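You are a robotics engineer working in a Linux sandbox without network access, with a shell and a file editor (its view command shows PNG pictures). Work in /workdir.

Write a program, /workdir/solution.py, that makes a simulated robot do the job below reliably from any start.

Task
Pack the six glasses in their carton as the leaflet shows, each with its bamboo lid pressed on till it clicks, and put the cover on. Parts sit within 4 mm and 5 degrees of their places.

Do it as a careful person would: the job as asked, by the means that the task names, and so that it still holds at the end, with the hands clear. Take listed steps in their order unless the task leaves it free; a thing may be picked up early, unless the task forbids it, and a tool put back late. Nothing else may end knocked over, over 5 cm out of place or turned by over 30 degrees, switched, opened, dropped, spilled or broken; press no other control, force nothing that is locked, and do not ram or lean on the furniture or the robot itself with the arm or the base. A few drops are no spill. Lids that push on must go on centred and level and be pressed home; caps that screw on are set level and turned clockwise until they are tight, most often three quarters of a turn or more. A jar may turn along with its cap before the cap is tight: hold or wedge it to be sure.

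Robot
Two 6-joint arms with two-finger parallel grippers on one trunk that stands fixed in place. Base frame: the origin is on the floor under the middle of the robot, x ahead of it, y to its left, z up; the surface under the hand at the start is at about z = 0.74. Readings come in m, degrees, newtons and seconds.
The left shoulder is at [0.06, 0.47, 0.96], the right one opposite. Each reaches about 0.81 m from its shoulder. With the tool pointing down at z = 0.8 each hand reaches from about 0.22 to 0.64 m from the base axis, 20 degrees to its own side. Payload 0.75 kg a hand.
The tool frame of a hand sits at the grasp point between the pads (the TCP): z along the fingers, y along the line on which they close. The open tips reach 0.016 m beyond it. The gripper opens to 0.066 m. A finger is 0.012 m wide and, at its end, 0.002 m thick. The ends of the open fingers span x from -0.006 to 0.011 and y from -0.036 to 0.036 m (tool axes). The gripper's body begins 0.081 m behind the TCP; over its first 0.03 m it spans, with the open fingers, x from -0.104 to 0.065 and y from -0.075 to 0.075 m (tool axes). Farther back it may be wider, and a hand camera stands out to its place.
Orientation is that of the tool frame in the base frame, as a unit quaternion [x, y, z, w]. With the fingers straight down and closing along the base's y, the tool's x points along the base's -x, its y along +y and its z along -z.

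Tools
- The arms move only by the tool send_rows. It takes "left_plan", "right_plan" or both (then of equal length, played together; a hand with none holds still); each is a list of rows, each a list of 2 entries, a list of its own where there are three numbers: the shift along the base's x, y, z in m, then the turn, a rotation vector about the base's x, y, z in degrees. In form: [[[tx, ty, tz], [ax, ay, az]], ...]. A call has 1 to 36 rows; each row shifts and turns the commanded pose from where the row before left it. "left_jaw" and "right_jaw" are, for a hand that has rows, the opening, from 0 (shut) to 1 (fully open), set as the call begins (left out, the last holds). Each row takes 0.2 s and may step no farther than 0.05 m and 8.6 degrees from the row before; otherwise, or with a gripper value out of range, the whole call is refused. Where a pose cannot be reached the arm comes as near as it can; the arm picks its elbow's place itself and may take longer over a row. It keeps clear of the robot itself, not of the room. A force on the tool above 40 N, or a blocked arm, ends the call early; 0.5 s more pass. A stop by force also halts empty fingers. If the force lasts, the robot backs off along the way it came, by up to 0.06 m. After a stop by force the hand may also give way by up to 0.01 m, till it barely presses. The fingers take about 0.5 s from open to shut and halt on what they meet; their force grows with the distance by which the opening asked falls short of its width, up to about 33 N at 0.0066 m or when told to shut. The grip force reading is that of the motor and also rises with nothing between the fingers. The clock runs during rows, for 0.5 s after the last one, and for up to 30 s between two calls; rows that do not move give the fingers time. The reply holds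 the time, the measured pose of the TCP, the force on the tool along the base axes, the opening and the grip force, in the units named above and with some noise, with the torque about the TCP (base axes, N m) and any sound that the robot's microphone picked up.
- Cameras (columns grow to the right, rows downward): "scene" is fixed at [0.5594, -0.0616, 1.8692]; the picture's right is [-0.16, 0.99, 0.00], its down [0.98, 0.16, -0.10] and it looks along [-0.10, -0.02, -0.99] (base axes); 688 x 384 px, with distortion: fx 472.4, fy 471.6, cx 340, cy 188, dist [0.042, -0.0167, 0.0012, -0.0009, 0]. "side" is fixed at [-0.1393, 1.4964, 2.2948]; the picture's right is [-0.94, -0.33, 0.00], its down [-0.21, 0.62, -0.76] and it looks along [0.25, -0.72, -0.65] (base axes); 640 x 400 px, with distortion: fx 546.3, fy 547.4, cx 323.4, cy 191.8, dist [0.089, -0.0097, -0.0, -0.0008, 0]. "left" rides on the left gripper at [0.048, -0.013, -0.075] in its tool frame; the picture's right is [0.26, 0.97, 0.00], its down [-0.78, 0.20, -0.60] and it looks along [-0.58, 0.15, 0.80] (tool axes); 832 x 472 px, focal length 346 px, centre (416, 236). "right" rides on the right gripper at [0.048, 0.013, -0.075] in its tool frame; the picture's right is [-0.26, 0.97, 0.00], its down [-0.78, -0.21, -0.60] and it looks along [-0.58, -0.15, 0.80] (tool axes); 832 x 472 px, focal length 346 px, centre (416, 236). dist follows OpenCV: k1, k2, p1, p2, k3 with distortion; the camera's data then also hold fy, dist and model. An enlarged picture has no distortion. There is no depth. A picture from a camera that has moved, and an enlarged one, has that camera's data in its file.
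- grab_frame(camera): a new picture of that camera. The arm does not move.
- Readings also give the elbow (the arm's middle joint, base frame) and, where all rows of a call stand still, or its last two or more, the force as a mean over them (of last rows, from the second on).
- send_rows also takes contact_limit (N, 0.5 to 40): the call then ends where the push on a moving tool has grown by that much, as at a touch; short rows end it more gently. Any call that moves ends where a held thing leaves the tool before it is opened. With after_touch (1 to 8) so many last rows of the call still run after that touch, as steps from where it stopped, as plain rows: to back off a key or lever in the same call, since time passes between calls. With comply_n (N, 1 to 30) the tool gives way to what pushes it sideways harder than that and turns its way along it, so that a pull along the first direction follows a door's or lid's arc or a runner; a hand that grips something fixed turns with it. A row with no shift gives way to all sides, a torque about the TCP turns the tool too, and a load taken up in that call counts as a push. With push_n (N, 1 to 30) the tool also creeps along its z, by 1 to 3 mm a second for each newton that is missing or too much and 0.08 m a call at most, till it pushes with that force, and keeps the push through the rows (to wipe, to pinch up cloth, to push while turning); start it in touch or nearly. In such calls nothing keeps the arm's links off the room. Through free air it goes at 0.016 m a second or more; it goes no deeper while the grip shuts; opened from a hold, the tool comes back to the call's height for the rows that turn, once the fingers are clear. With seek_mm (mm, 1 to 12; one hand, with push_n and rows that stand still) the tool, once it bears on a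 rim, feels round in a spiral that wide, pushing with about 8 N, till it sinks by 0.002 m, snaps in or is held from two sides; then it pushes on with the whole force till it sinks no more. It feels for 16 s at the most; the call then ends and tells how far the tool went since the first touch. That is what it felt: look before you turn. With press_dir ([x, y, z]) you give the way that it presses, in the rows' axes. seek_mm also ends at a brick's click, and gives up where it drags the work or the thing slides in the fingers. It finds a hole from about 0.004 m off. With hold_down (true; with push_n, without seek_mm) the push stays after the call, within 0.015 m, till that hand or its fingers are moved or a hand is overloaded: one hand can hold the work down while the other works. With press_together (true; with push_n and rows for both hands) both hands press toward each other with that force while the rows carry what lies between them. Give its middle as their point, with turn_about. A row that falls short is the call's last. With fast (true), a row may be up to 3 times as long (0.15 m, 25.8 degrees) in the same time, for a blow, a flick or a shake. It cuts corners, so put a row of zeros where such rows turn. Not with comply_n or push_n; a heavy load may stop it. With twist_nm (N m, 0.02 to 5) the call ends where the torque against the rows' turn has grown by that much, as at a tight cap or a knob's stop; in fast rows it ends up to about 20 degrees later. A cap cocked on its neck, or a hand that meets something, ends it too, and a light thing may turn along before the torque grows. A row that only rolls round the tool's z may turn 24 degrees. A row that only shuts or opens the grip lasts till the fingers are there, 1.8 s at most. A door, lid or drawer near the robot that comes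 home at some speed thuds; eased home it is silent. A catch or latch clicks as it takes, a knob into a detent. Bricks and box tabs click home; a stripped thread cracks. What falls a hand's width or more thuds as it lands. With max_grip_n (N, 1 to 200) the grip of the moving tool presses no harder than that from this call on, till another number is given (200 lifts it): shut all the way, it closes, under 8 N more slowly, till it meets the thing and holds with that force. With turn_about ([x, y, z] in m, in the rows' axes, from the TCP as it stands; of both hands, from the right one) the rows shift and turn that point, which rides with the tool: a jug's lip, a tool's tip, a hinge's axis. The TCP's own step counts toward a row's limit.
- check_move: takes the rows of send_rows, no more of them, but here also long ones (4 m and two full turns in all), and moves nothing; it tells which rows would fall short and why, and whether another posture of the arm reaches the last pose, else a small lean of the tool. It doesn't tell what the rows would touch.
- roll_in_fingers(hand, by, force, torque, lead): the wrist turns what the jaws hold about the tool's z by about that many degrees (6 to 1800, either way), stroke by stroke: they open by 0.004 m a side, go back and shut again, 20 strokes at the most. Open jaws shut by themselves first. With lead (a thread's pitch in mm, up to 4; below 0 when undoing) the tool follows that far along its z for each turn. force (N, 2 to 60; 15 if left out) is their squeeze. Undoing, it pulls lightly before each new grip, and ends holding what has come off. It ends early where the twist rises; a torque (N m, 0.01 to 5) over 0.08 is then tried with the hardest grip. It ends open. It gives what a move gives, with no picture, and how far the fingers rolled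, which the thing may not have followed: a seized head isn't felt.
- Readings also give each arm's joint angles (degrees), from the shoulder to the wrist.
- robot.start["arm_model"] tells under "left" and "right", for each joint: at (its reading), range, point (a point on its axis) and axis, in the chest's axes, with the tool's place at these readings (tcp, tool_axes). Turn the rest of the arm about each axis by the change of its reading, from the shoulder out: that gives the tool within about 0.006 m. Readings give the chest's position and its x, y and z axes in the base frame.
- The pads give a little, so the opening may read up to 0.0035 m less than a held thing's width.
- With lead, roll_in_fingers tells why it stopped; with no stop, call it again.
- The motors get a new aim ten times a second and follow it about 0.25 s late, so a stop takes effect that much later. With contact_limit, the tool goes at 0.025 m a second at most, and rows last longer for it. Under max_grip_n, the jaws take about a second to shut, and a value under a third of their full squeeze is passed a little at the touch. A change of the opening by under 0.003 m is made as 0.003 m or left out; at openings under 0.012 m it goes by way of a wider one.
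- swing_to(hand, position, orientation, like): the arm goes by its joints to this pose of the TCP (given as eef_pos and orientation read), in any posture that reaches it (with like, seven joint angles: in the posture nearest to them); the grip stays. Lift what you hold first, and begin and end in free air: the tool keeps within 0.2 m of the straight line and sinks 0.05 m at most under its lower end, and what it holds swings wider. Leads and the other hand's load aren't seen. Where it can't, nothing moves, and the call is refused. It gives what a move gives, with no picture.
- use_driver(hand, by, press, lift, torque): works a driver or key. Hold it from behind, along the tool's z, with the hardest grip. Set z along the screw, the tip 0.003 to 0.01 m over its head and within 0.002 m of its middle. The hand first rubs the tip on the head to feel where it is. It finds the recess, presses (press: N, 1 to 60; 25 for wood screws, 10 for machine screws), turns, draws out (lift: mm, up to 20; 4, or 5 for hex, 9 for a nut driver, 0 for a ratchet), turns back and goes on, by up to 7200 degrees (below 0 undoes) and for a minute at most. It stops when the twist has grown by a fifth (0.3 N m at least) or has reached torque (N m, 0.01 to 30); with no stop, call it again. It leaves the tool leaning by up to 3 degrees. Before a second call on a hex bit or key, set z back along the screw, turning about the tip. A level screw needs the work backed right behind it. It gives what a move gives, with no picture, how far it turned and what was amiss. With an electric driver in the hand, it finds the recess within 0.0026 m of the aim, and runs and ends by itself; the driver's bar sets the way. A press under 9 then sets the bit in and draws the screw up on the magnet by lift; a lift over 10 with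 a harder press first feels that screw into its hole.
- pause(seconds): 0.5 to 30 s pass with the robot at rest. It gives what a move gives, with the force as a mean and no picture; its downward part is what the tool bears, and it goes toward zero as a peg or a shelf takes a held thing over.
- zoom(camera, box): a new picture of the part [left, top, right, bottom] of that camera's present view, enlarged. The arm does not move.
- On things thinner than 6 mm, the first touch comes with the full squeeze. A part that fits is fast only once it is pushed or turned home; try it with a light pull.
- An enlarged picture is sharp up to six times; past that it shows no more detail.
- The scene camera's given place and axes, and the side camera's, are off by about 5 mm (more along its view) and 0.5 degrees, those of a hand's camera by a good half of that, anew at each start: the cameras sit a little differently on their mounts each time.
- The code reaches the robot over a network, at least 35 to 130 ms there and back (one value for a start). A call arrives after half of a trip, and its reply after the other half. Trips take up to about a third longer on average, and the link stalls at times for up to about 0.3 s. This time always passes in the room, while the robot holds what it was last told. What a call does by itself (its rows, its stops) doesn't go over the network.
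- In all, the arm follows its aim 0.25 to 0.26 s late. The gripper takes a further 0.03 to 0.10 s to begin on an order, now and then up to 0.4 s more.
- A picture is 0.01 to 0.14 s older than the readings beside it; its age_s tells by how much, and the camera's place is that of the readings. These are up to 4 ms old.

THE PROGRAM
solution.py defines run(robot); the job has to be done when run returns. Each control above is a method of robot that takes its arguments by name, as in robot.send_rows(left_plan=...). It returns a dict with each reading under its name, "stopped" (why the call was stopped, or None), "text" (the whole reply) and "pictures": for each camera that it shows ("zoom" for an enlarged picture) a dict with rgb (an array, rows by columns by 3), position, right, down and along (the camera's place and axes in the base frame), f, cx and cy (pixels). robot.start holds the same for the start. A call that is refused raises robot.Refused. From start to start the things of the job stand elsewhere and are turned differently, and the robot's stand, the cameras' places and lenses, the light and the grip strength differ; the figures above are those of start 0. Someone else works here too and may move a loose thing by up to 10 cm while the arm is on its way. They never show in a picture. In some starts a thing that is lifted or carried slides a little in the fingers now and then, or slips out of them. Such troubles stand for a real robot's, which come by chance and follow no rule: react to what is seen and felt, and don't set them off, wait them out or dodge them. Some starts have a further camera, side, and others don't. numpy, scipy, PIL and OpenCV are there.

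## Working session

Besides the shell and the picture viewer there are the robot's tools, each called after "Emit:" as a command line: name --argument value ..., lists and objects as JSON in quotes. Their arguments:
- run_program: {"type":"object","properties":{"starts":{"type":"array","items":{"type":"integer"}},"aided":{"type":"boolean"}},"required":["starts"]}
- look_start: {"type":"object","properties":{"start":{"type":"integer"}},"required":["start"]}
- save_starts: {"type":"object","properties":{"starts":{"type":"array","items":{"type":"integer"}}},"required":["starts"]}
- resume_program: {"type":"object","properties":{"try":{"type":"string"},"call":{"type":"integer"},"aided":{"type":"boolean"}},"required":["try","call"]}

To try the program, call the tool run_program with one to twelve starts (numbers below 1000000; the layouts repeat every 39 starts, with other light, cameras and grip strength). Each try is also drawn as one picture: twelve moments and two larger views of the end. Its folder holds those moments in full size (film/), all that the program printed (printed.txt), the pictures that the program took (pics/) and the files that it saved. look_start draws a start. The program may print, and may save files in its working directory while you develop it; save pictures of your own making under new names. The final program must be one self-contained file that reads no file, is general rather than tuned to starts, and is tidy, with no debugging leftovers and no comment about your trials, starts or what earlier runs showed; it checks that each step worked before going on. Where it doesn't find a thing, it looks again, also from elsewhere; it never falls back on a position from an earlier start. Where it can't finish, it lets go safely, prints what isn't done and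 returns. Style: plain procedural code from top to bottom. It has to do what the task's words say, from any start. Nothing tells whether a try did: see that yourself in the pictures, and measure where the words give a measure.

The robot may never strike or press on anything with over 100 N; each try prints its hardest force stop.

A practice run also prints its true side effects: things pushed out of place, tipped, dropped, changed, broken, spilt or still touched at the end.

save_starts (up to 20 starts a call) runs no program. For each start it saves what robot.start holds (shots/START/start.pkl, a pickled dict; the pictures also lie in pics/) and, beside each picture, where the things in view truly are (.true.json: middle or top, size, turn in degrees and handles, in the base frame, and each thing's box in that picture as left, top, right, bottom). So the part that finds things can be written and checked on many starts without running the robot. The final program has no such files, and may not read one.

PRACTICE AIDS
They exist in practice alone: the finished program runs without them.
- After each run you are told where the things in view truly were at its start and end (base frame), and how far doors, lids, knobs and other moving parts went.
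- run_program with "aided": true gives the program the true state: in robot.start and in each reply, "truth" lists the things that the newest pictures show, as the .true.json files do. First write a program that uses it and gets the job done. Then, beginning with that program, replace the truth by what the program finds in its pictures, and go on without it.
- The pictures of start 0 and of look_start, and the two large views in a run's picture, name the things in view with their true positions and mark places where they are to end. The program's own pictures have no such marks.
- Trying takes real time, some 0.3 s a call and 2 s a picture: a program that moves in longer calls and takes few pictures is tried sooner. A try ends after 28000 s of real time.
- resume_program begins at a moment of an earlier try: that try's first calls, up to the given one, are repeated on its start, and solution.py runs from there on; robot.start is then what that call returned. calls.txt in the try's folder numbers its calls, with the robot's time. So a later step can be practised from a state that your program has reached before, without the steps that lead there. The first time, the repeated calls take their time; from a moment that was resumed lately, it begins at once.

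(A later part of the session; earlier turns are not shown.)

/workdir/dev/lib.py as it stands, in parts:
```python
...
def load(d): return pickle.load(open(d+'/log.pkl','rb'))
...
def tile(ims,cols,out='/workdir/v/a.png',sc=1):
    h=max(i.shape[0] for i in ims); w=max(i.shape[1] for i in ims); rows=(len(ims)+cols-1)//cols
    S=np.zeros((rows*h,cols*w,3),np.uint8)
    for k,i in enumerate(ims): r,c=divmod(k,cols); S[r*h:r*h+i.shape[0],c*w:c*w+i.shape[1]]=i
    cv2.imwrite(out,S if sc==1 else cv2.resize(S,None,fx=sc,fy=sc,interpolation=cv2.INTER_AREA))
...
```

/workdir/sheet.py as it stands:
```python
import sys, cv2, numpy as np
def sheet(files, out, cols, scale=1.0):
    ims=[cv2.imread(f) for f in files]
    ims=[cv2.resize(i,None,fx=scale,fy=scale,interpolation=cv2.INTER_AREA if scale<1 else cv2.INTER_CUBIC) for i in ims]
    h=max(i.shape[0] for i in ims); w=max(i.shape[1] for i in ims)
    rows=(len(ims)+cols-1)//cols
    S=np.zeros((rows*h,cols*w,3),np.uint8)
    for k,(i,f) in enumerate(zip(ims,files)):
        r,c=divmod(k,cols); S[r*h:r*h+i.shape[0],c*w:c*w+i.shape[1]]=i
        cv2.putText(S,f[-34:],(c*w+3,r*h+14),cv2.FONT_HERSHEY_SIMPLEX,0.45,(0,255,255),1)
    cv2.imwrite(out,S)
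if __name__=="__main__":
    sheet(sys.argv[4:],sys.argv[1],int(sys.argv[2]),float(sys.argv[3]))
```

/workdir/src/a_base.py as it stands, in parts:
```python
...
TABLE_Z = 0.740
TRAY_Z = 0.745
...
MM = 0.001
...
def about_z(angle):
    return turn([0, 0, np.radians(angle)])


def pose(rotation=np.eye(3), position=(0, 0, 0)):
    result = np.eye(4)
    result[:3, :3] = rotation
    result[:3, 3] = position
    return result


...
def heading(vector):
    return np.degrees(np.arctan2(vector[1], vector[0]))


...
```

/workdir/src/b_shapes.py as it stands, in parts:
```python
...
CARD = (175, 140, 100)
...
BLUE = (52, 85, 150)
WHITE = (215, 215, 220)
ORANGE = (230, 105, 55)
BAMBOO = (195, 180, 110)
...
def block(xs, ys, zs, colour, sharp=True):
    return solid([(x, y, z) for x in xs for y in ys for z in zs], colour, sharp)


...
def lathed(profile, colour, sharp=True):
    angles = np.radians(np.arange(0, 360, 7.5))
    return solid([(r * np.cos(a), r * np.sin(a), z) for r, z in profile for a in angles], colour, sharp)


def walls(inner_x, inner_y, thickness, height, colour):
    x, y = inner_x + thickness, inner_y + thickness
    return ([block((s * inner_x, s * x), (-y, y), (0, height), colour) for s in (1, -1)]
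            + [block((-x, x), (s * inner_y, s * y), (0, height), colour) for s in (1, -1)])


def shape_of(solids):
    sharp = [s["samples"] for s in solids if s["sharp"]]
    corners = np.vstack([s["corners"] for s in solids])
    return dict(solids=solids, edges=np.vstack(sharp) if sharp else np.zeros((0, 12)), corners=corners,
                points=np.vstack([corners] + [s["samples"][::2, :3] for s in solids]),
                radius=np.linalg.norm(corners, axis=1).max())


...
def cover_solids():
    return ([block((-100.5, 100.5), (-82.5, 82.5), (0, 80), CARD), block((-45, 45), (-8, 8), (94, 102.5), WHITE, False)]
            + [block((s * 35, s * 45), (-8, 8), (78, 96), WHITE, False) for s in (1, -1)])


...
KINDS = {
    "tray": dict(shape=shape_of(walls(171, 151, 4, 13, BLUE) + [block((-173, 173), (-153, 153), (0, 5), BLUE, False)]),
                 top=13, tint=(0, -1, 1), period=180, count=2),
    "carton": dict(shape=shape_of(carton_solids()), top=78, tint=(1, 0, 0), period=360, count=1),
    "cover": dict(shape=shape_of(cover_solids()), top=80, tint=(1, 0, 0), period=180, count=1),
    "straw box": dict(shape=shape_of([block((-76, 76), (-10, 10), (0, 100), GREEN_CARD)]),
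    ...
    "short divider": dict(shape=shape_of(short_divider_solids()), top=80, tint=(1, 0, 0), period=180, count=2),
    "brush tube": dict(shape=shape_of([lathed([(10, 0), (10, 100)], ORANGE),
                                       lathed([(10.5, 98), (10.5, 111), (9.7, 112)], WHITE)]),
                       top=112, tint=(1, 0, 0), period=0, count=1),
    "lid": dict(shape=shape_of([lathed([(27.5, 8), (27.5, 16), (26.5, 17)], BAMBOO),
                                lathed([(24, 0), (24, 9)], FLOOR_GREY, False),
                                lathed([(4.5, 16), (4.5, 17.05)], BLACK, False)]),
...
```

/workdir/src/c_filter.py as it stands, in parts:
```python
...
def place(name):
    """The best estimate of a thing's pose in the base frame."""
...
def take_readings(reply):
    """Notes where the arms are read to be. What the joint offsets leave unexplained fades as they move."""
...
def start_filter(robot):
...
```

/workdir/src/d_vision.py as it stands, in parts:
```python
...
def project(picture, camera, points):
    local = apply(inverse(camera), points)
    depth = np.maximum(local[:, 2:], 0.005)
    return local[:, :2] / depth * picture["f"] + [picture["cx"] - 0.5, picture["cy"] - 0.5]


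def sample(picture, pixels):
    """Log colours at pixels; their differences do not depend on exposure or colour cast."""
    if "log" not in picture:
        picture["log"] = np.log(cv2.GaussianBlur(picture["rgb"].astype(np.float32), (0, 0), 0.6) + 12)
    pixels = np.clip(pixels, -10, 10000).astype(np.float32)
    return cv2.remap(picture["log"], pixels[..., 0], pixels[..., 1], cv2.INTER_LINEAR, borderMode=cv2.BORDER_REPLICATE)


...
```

```bash
cd /workdir; ls runs; cat dev/b5.py; cat dev/e7.py; python3 - <<'E'
import sys; sys.path.insert(0,'dev')
exec(open('dev/lib.py').read())
ims=[]
for s in (0,7):
    st,L=load(f'runs/011_start{s}')
    for e in L:
        if e[0]=='pic': print(e[1]['rgb'].shape); ims.append(e[1]['rgb'][:,:,::-1])
tile(ims,1,sc=0.7)
print(st.keys())
E
```

```text
003_start6
004_start6
005_start0
006_start0
006_start1
006_start20
006_start9
007_start0
008_start20
008_start8
009_start28
010_start20
010_start30
010_start7
011_start0
011_start7
012_start0
013_start0
from lib import *
from scipy.optimize import minimize
import copy
def gather(d,trusted):
    st,L=load(d); start_filter(types.SimpleNamespace(start=st)); from_truth(st); add_table()
    c=place('cover'); add_thing('tray 1','tray',c@pose(about_z(90),[0.035,-0.07,-0.005]),spread((5,5,.01),(.01,.01,1)))
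    c=place('glass 2')[:3,3]; add_thing('tray 2','tray',pose(about_z(0),[c[0]-0.04,c[1],TABLE_Z]),spread((8,8,.01),(.01,.01,1)))
    P=[]
    for rep in range(2):
      for e in L:
        if e[0]!='pic' or e[2]=='side' or e[1]=='park': continue
        _,tag,h,p,r,_=e; take_readings(r); p['camera']=h+' camera'
        names=[n for n in THINGS if THINGS[n]['kind'] in trusted]
        names.sort(key=lambda n:-len(expected_edges(n,p)[0])*(0.01 if 'tray' in n else 1))
        for n in [h]*(h in SIDE)+names: fit(n,p)
        if rep and (tag.endswith('z') or h=='scene'): P.append((p,dict(STATE),copy.copy(STATE['mean']),STATE['cov'].copy(),dict(STATE['joints']),{n:dict(t) for n,t in THINGS.items()}))
    return P
def cost(P,kind,shape,tags=None):
    c=0;n=0
    for p,S,m,C,j,T in P:
        STATE.update(S); STATE['joints']=j; THINGS.clear(); THINGS.update({n:dict(t) for n,t in T.items()})
        for name,t in THINGS.items():
            if t['kind']==kind: t['shape']=shape
        for name,t in THINGS.items():
            if t['kind']!=kind or (id(p),name) in SKIP: continue
            STATE['mean']=m.copy(); STATE['cov']=C.copy()
            s=fit(name,p,0.0)
            if s is None or (kind=='glass' and s<0.6 and FIRST): SKIP.add((id(p),name)); continue
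            X,u,nn,st=expected_edges(name,p)
            if len(X)<5: continue
            rw=int(p['f']/np.linalg.norm(X[0]-place(p['camera'])[:3,3])*1.3*MM+1.5) if kind=='glass' else 0
            wh,w=seen_edges(p,u,nn,st,6,rw)
            c+=-(w*(np.exp(-wh**2/2)+0.3*np.exp(-wh**2/18))).max(1).mean()+0.004*min(STATE['last fit'][2],40); n+=1
    return c/n
def longd(v):
    w,mw,md,sd,ch=v
    return [plate([(x * s, z) for x, z in ((92-ch, 0), (92, ch), (92, 80-sd)) for s in (1, -1)], CARD),plate([(x * s, z) for x, z in ((31.5-w, 30), (31.5-w, 80-md), (31.5-mw, 80)) for s in (1, -1)], CARD)]+[plate([(s * x, z) for x, z in ((31.5+w, 30), (31.5+w, 80-md), (31.5+mw, 80), (92-ch, 80), (92, 80-ch), (92, 30))],CARD) for s in (1, -1)]
def shortd(v):
    w,mw,md,sd,ch=v
    return [plate([(x * s, z) for x, z in ((60.5, sd), (60.5, 80-ch), (60.5-ch, 80)) for s in (1, -1)], CARD)]+[plate([(s * x, z) for x, z in ((w, 50), (w, md), (mw, 0), (60.5-ch, 0), (60.5, ch), (60.5, 50))],CARD) for s in (1, -1)]
JOBS={
'cover':(lambda v:[block((-100.5, 100.5), (-82.5, 82.5), (0, v[0]), CARD),block((-45, 45), (-8, 8), (94, 102.5), WHITE, False)],[76.]),
'cover2':(lambda v:[block((-100.5, 100.5), (-82.5, 82.5), (0, COVER_H), CARD),block((-v[0], v[0]), (-v[1], v[1]), (v[2], v[3]), WHITE)],[44.,7,93,102.]),
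'long divider':(longd,[2.2,6.5,4.5,40,2]),'short divider':(shortd,[2.2,6.5,4.5,40,2]),
'brush tube':(lambda v:[lathed([(v[0], 0), (v[0], v[1]+2)], ORANGE),lathed([(v[2], v[1]), (v[2], 112-v[3]), (v[2]-v[3], 112)], WHITE)],[10,98,10.5,0.8]),
'lid':(lambda v:[lathed([(27.5, v[0]), (27.5, 17-v[1]), (27.5-v[1], 17)], BAMBOO),lathed([(24, 0), (24, 10)], FLOOR_GREY, False),lathed([(v[2], 16), (v[2], 17.05)], BLACK)],[8,1,4.]),
'tray':(lambda v:walls(v[0]-4,v[1]-4,4,v[2],BLUE)+[block((-v[0]+2,v[0]-2),(-v[1]+2,v[1]-2),(0,5),BLUE,False)],[173,153,13.]),
'glass':(None,[25.5,111.]),
}
COVER_H=float(os.environ.get('CH',76))
trusted=sys.argv[1].split(',')
P=gather('../runs/008_start20',trusted)+gather('../runs/008_start8',trusted)
for job in sys.argv[2].split(','):
    b,v=JOBS[job]; kind=job.strip('2'); SKIP=set(); FIRST=True; v=np.array(v,float)
    def f(v):
        global GLASS_RIM
        if kind=='glass': GLASS_RIM=v; return cost(P,kind,glass_shape())
        return cost(P,kind,shape_of(b(v)))
    best=f(v); FIRST=False; best=c0=f(v)
    for step in (2,1,0.5,0.25):
        for i in range(len(v)):
            for s in (1,-1):
                while True:
                    u=v.copy(); u[i]+=s*step
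                    if u[i]<=0.1: break
                    c=f(u)
                    if c<best-1e-4: best,v=c,u
                    else: break
    print(job,v,round(c0,3),round(best,3),flush=True)
def run(robot):
    start_filter(robot); start_servo()
    h='right'; G=tool_pose([0.36,-0.04,0.92],0)
    P=tool_pose([0.22,0.72,1.08],0); travel('left',route('left',place('left'),P))
    travel(h,route(h,place(h),G))
    def swing(G): call('swing_to',hand=h,position=G[:3,3].tolist(),orientation=Rotation.from_matrix(G[:3,:3]).as_quat().tolist()); STATE['command'][h]=G
    swing(G); q0=joints_for(h,G); D=[]; rng=np.random.default_rng(0)
    band=np.array([0.1,0.8,0.35,0.2,0.35,0.25]); w=np.array([0,-1.1,-0.3,0,0,0])
    for mode in ('rows1','rows3','swing','slow'):
        for k in range(24):
            q=np.delete(STATE['reply'][h+'_joint angles'],2); s=np.where(rng.normal(0,0.5,6)+q0-q>0,1,-1); d=rng.uniform(0.1,0.6,6)
            c=q+s*(d+band)+w; t=STATE['reply']['time']
            if mode=='swing': swing(chain(h,c)[0])
            elif mode=='slow': play(h,[q+s*(d*f+band)+w for f in (0,.2,.4,.6,.8,1,1)])
            else: play(h,[c]*int(mode[-1]))
            q1=np.delete(STATE['reply'][h+'_joint angles'],2); dt=STATE['reply']['time']-t
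            call('pause',seconds=0.5)
            D.append((mode,s,d,c-q1,c-np.delete(STATE['reply'][h+'_joint angles'],2),dt))
            play(h,[q1+w])
    pickle.dump(D,open('D.pkl','wb'))
(946, 1703, 3)
(1446, 981, 3)
dict_keys(['stopped', 'text', 'time', 'left_eef_pos', 'left_orientation', 'left_contact_force', 'left_moment', 'left_width', 'left_grip_force', 'left_joint angles', 'left_elbow', 'right_eef_pos', 'right_orientation', 'right_contact_force', 'right_moment', 'right_width', 'right_grip_force', 'right_joint angles', 'right_elbow', 'chest position', 'chest axes', 'truth', 'pictures', 'arm_model'])
```

View /workdir/v/a.png

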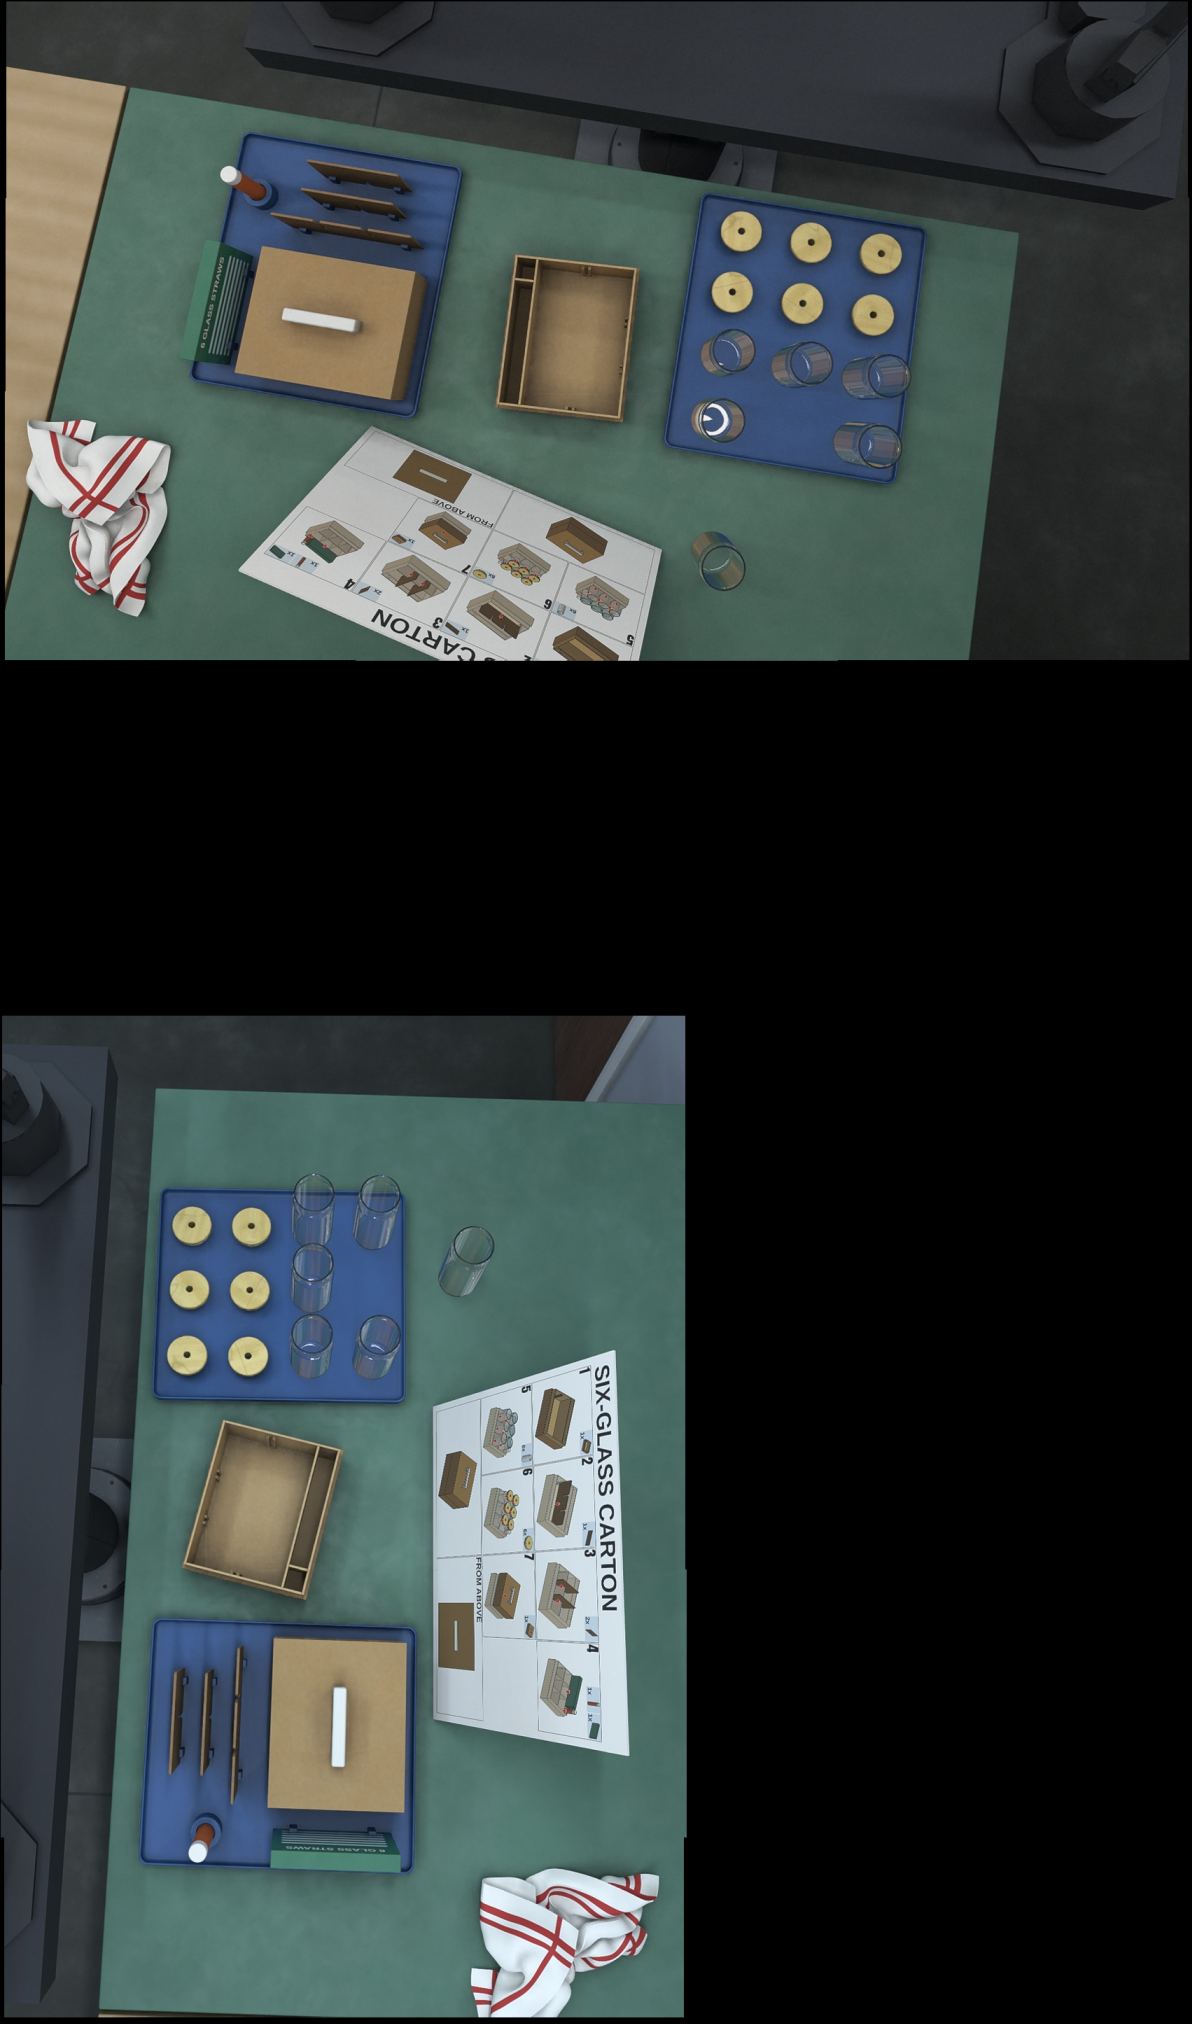

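```bash
cd /workdir; python3 - <<'E'
import re
s=open('src/b_shapes.py').read()
s=s.replace("(0, 80), CARD), block((-45, 45)","(0, 76), CARD), block((-45, 45)").replace("(78, 96), WHITE","(74, 96), WHITE")
s=s.replace('"cover": dict(shape=shape_of(cover_solids()), top=80','"cover": dict(shape=shape_of(cover_solids()), top=76')
s=s.replace('''walls(171, 151, 4, 13, BLUE)''','''walls(171, 151, 4, 15, BLUE)''').replace("top=13, tint","top=15, tint")
s=s.replace('''[lathed([(10, 0), (10, 100)], ORANGE),
                                       lathed([(10.5, 98), (10.5, 111), (9.7, 112)], WHITE)]''','''[lathed([(10.25, 0), (10.25, 100)], ORANGE),
                                       lathed([(10.6, 98), (10.6, 111.5), (10.1, 112)], WHITE)]''')
s=s.replace("lathed([(27.5, 8), (27.5, 16), (26.5, 17)], BAMBOO)","lathed([(27.5, 9), (27.5, 16.6), (27.1, 17)], BAMBOO)").replace("lathed([(24, 0), (24, 9)]","lathed([(24, 0), (24, 10)]")
s=s.replace('''    angles = np.radians(np.arange(0, 360, 7.5))
''','''    angles = np.radians(np.arange(0, 360, 7.5 if profile[0][0] > 15 else 18))
''')
open('src/b_shapes.py','w').write(s)
E
cat >> src/e_search.py <<'E'
def top_outline(kind):
    """Points on the outline of a kind's top face, and the way in which its tint falls off there."""
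    edges = KINDS[kind]["shape"]["edges"]
    edges = edges[(edges[:, 2] > KINDS[kind]["top"] * MM - 1e-4) & (np.maximum(edges[:, 8], edges[:, 11]) > 0.99)]
    points, outward = edges[:, :2], edges[:, 6:8] + edges[:, 9:11]
    outward = outward / np.linalg.norm(outward, axis=1, keepdims=True)
    if kind == "glass":
        return np.vstack([points + 1.2 * MM * outward, points - 1.2 * MM * outward]), np.vstack([-outward, outward])
    return points, outward


def likely_poses(kind, picture, low, high, count):
    """The upright poses between the corners low and high where the top outline matches best, with their scores."""
    about = KINDS[kind]
    points, outward = top_outline(kind)
    margin = int(np.linalg.norm(points, axis=1).max() / MM) + 4
    coarse = 2 if about["period"] else 1
    first = np.array(low) - margin * MM
    size = (np.subtract(high, low) / MM + 2 * margin).astype(int) // coarse * coarse
    support = TABLE_Z if kind in ("tray", "carton") else TRAY_Z
    xs, ys = np.meshgrid(first[0] + MM * np.arange(size[0]), first[1] + MM * np.arange(size[1]))
    plane = np.c_[xs.ravel(), ys.ravel(), np.full(xs.size, support + about["top"] * MM)]
    pixels = project(picture, place(picture["camera"]), plane).reshape(*xs.shape, 2)
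    tint = cv2.GaussianBlur(sample(picture, pixels) @ np.float32(about["tint"]), (0, 0), 2 if kind == "tray" else 0.7)
    slope = np.dstack(np.gradient(tint)[::-1])
    slope /= np.linalg.norm(slope, axis=2, keepdims=True) + 0.03
    slope[((pixels < 0) | (pixels > picture["rgb"].shape[1::-1])).any(2)] = 0
    slope = cv2.resize(slope, None, fx=1 / coarse, fy=1 / coarse, interpolation=cv2.INTER_AREA)
    half = margin // coarse
    best, best_angle = -1, 0
    for angle in np.arange(0, max(about["period"], 1), 2.0):
        spin = about_z(angle)[:2, :2].T
        columns, rows = np.round(points @ spin / (coarse * MM) + half).astype(int).T
        template = np.zeros((2 * half + 1, 2 * half + 1, 2), np.float32)
        np.add.at(template, (rows, columns), -outward @ spin / len(points))
        score = cv2.matchTemplate(slope, template, cv2.TM_CCORR)
        best_angle, best = np.where(score > best, angle, best_angle), np.maximum(score, best)
    peaks = np.argwhere(best == cv2.dilate(best, np.ones((11, 11))))
    peaks = peaks[np.argsort(-best[tuple(peaks.T)])[:count]]
    return [(best[row, column], pose(about_z(best_angle[row, column]),
                                     [*(first + (np.array([column, row]) + half + 0.5) * coarse * MM - MM / 2), support]))
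            for row, column in peaks]


E
cat > dev/c1.py <<'E'
from lib import *
for d in sys.argv[1:]:
    st,L=load(d); start_filter(types.SimpleNamespace(start=st))
    e=[e for e in L if e[0]=='pic'][0]; p=e[1]; take_readings(e[2])
    for kind in KINDS:
        t=time.time(); R=likely_poses(kind,p,(0.2,-0.65),(0.85,0.6),KINDS[kind]['count']+3)
        print(kind,'%.1fs'%(time.time()-t),*['%.2f(%.0f,%.0f,%.0f)'%(s,*(P[:2,3]*1e3),heading(P[:3,0])) for s,P in R])
    print([(t['name'],np.round(np.array(t['centre'][:2])*1e3).tolist(),t['yaw']) for t in st['truth']])
E
cd dev; python3 c1.py ../runs/011_start0 ../runs/011_start7
```

```text
tray 3.0s 0.21(409,208,90) 0.20(443,208,90) 0.19(427,-476,90) 0.18(409,162,90) 0.18(458,-476,90)
carton 4.3s 0.65(481,-115,-178) 0.45(479,-87,2) 0.38(511,-113,-178) 0.38(523,-113,-178)
cover 2.7s 0.86(512,-421,90) 0.61(512,-402,90) 0.59(526,-421,90) 0.56(512,-390,90)
straw box 1.9s 0.72(308,-399,90) 0.68(308,-362,90) 0.63(511,-571,0) 0.58(308,-478,90)
long divider 2.1s 0.80(386,-424,90) 0.70(478,-191,2) 0.70(488,-164,2) 0.69(470,-40,2)
short divider 2.9s 0.83(517,-555,0) 0.82(348,-424,90) 0.81(388,-391,90) 0.79(311,-424,90) 0.79(386,-455,90)
brush tube 0.3s 0.89(352,-563,0) 0.62(596,-542,0) 0.58(483,147,0) 0.57(821,-648,0)
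lid 0.2s 0.91(382,91,0) 0.91(298,91,0) 0.91(382,186,0) 0.91(298,186,0) 0.90(382,281,0) 0.90(298,281,0) 0.68(554,313,0) 0.63(553,105,0) 0.63(459,314,0)
glass 0.3s 0.92(726,116,0) 0.90(554,281,0) 0.90(467,186,0) 0.89(554,90,0) 0.89(467,91,0) 0.86(468,282,0) 0.39(477,75,0) 0.35(554,249,0) 0.33(557,74,0)
[('six-cell carton', [476.0, -124.0], -177.0), ('small can glass', [461.0, 271.0], 90.0), ('small can glass', [462.0, 176.0], 130.0), ('small can glass', [462.0, 81.0], 170.0), ('small can glass', [547.0, 271.0], -150.0), ('small can glass', [721.0, 109.0], -178.0), ('small can glass', [548.0, 81.0], -70.0), ('long divider', [385.0, -435.0], -90.0), ('short divider', [347.0, -435.0], -90.0), ('short divider', [309.0, -435.0], -90.0), ('straw box', [510.0, -582.0], 0.0), ('brush tube', [350.0, -575.0], 90.0), ('carton cover', [510.0, -430.0], -90.0), ('small bamboo lid', [375.0, 270.0], 90.0), ('small bamboo lid', [376.0, 175.0], 145.0), ('small bamboo lid', [376.0, 80.0], -160.0)]
tray 2.3s 0.20(423,-348,90) 0.18(423,-302,90) 0.18(452,-348,90) 0.17(392,-20,0) 0.17(458,-20,0)
carton 4.2s 0.64(404,-26,-102) 0.44(378,-20,78) 0.35(527,-52,78) 0.31(430,-30,-102)
cover 1.8s 0.90(508,-289,90) 0.65(508,-274,90) 0.55(508,-310,90) 0.55(490,-256,0)
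straw box 1.2s 0.81(509,-440,0) 0.65(295,-251,90) 0.64(295,-277,90) 0.64(248,215,90)
long divider 1.7s 0.88(382,-294,90) 0.75(330,-10,78) 0.75(478,-41,78) 0.73(453,-34,78)
short divider 3.3s 0.89(344,-294,90) 0.87(382,-261,90) 0.86(307,-294,90) 0.86(382,-323,90) 0.82(382,-279,90)
brush tube 0.2s 0.91(349,-433,0) 0.61(672,-554,0) 0.58(826,65,0) 0.55(773,-504,0)
lid 0.3s 0.92(372,188,0) 0.91(289,186,0) 0.91(287,281,0) 0.91(370,283,0) 0.91(368,377,0) 0.90(285,375,0) 0.57(456,327,0) 0.53(548,432,0) 0.52(845,-546,0)
glass 0.2s 0.89(456,285,0) 0.88(458,191,0) 0.87(660,316,0) 0.87(543,193,0) 0.82(539,382,0) 0.81(454,380,0) 0.37(642,271,0) 0.34(809,-513,0) 0.34(535,159,0)
[('six-cell carton', [411.0, -17.0], -103.0), ('small can glass', [463.0, 389.0], 91.0), ('small can glass', [464.0, 294.0], 131.0), ('small can glass', [466.0, 199.0], 171.0), ('small can glass', [549.0, 390.0], -149.0), ('small can glass', [671.0, 327.0], -150.0), ('small can glass', [552.0, 201.0], -69.0), ('long divider', [387.0, -287.0], -90.0), ('short divider', [349.0, -287.0], -90.0), ('short divider', [311.0, -287.0], -90.0), ('straw box', [512.0, -434.0], 0.0), ('brush tube', [352.0, -427.0], 90.0), ('carton cover', [512.0, -283.0], -90.0), ('small bamboo lid', [377.0, 388.0], 91.0), ('small bamboo lid', [378.0, 293.0], 146.0), ('small bamboo lid', [380.0, 198.0], -159.0)]
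```

```bash
cd /workdir/dev; cat > c2.py <<'E'
from lib import *
# leaflet corners from white region in wide pictures
for d in ('../runs/011_start0','../runs/011_start7'):
    st,L=load(d); start_filter(types.SimpleNamespace(start=st))
    p=[e for e in L if e[0]=='pic'][0][1]
    m=(p['rgb'].min(2)>150).astype(np.uint8); m=cv2.morphologyEx(m,cv2.MORPH_CLOSE,np.ones((7,7)))
    c=max(cv2.findContours(m,cv2.RETR_EXTERNAL,cv2.CHAIN_APPROX_SIMPLE)[0],key=cv2.contourArea)
    q=cv2.approxPolyDP(cv2.convexHull(c),8,True)[:,0]
    cam=place('scene camera'); rays=np.c_[(q-[p['cx'],p['cy']])/p['f'],np.ones(len(q))]@cam[:3,:3].T
    G=cam[:3,3]+rays*((0.74-cam[2,3])/rays[:,2:])
    print(cam[:3,3],G[:,:2].round(3).tolist(),np.linalg.norm(G-np.roll(G,1,0),axis=1))
import pickle
zs=set()
for s in range(39):
    st=pickle.load(open(f'../shots/{s}/start.pkl','rb'))
    zs|={(t['name'][:9],round(t['foot_top_z'][0],4)) for t in st.get('truth',[])}
print(sorted(zs)); print(st.keys()); print(os.listdir('../shots/3'),os.listdir('../shots/3/pics'))
E
python3 c2.py
```

```text
[ 0.559 -0.062  1.869] [[0.85, -0.497], [0.645, -0.364], [0.645, -0.323], [0.734, 0.05], [0.88, 0.043], [0.922, -0.214]] [0.292 0.244 0.041 0.383 0.146 0.261]
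[ 0.45  -0.155  1.854] [[0.882, 0.223], [0.891, -0.323], [0.642, -0.287], [0.63, 0.132]] [0.268 0.546 0.252 0.42 ]
[]
dict_keys(['stopped', 'text', 'time', 'left_eef_pos', 'left_orientation', 'left_contact_force', 'left_moment', 'left_width', 'left_grip_force', 'left_joint angles', 'left_elbow', 'right_eef_pos', 'right_orientation', 'right_contact_force', 'right_moment', 'right_width', 'right_grip_force', 'right_joint angles', 'right_elbow', 'chest position', 'chest axes', 'pictures', 'arm_model'])
['start.pkl', 'pics'] ['000_scene.png', '000_left.json', '000_left.png', '000_side.true.json', '000_scene.json', '000_scene.true.json', '000_right.true.json', '000_right.png', '000_left.true.json', '000_side.json', '000_right.json', '000_side.png']
```

```bash
cd /workdir/dev; python3 - <<'E'
import json,glob
zs=set()
for f in glob.glob('../shots/*/pics/000_scene.true.json'):
    T=json.load(open(f)); T=T if isinstance(T,list) else T.get('things',T)
    zs|={(t['name'][:9],round(t['foot_top_z'][0],4),round(t['foot_top_z'][1],4)) for t in T}
print(sorted(zs)); print(T[0]); print(T[-1])
E
sed -n 1,40p ../summ.py
```

```text
[('brush tub', 0.745, 0.857), ('carton co', 0.745, 0.847), ('long divi', 0.745, 0.825), ('short div', 0.745, 0.825), ('six-cell ', 0.74, 0.818), ('small bam', 0.74, 0.757), ('small bam', 0.745, 0.762), ('small can', 0.74, 0.852), ('small can', 0.745, 0.857), ('straw box', 0.745, 0.845)]
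{'name': 'six-cell carton', 'centre': [0.553, -0.02, 0.779], 'size': [0.201, 0.165, 0.078], 'yaw': -90.0, 'tilt': 0, 'foot_top_z': [0.74, 0.818], 'box': [303, 106, 387, 180]}
{'name': 'small bamboo lid', 'centre': [0.387, 0.05, 0.748], 'size': [0.055, 0.055, 0.017], 'yaw': -89.0, 'tilt': 0, 'foot_top_z': [0.74, 0.757], 'box': [304, 199, 327, 221]}
import json,glob,pickle,numpy as np
def truth(s):
    out=[]
    for f in glob.glob(f'shots/{s}/pics/*.true.json'):
        for t in json.load(open(f))['things']:
            if not any(o['name']==t['name'] and np.allclose(o['centre'],t['centre'],atol=0.003) for o in out): out.append(t)
    return out
if __name__=='__main__':
  for s in range(39):
    T=truth(s); st=pickle.load(open(f'shots/{s}/start.pkl','rb'))
    print(s,list(st['pictures']),np.round(st['pictures']['scene']['position'],2),st['pictures']['scene']['f'], 'L',np.round(st['left_eef_pos'],2),'R',np.round(st['right_eef_pos'],2))
    line=''
    for n in ['six-cell carton','carton cover','long divider','short divider','straw box','brush tube']:
        for t in T:
            if t['name']==n: line+=f" {n.split()[0][:5]}({t['centre'][0]:.3f},{t['centre'][1]:.3f},{t['foot_top_z'][0]:.3f},{t['yaw']:.0f})"
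    print('  ',line)
    print('   G',[tuple(t['centre'][:2]) for t in T if 'glass' in t['name']])
    print('   L',[tuple(t['centre'][:2]) for t in T if 'lid' in t['name']])
    o={(t['name'],tuple(t['size'])) for t in T}
    if s==0: o0=o; print(o)
    elif o-o0: print('   DIFF',o-o0)
```

```bash
cd /workdir; ls runs/005_start0 runs/005_start0/pics runs/006_start0/pics runs/008_start20/pics runs/003_start6/pics runs/004_start6/pics| head -120 | tr '\n' ' '
```

```text
runs/003_start6/pics: 000_left.json 000_left.png 000_right.json 000_right.png 000_scene.json 000_scene.png 000_side.json 000_side.png 001_zoom.json 001_zoom.png 002_zoom.json 002_zoom.png 003_zoom.json 003_zoom.png 004_zoom.json 004_zoom.png 005_zoom.json 005_zoom.png 006_zoom.json 006_zoom.png 007_zoom.json 007_zoom.png 008_zoom.json 008_zoom.png  runs/004_start6/pics: 000_left.json 000_left.png 000_right.json 000_right.png 000_scene.json 000_scene.png 000_side.json 000_side.png  runs/005_start0: calls.txt film film.png pics printed.txt solution.py  runs/005_start0/pics: 000_left.json 000_left.png 000_right.json 000_right.png 000_scene.json 000_scene.png 000_side.json 000_side.png 035_right.json 035_right.png 036_zoom.json 036_zoom.png  runs/006_start0/pics: 000_left.json 000_left.png 000_right.json 000_right.png 000_scene.json 000_scene.png 000_side.json 000_side.png 008_scene.json 008_scene.png 009_zoom.json 009_zoom.png 010_zoom.json 010_zoom.png 011_zoom.json 011_zoom.png 012_zoom.json 012_zoom.png 013_zoom.json 013_zoom.png 014_zoom.json 014_zoom.png 015_zoom.json 015_zoom.png 016_zoom.json 016_zoom.png 017_zoom.json 017_zoom.png 018_zoom.json 018_zoom.png 019_zoom.json 019_zoom.png 023_right.json 023_right.png 025_right.json 025_right.png 027_right.json 027_right.png 030_right.json 030_right.png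 032_right.json 032_right.png 034_right.json 034_right.png 037_right.json 037_right.png 039_right.json 039_right.png 042_right.json 042_right.png 044_right.json 044_right.png 046_right.json 046_right.png  runs/008_start20/pics: 000_left.json 000_left.png 000_right.json 000_right.png 000_scene.json 
```

```bash
cd /workdir; python3 sheet.py v/a.png 2 0.9 runs/003_start6/pics/00[1-8]_zoom.png
```

```text
(no output)
```

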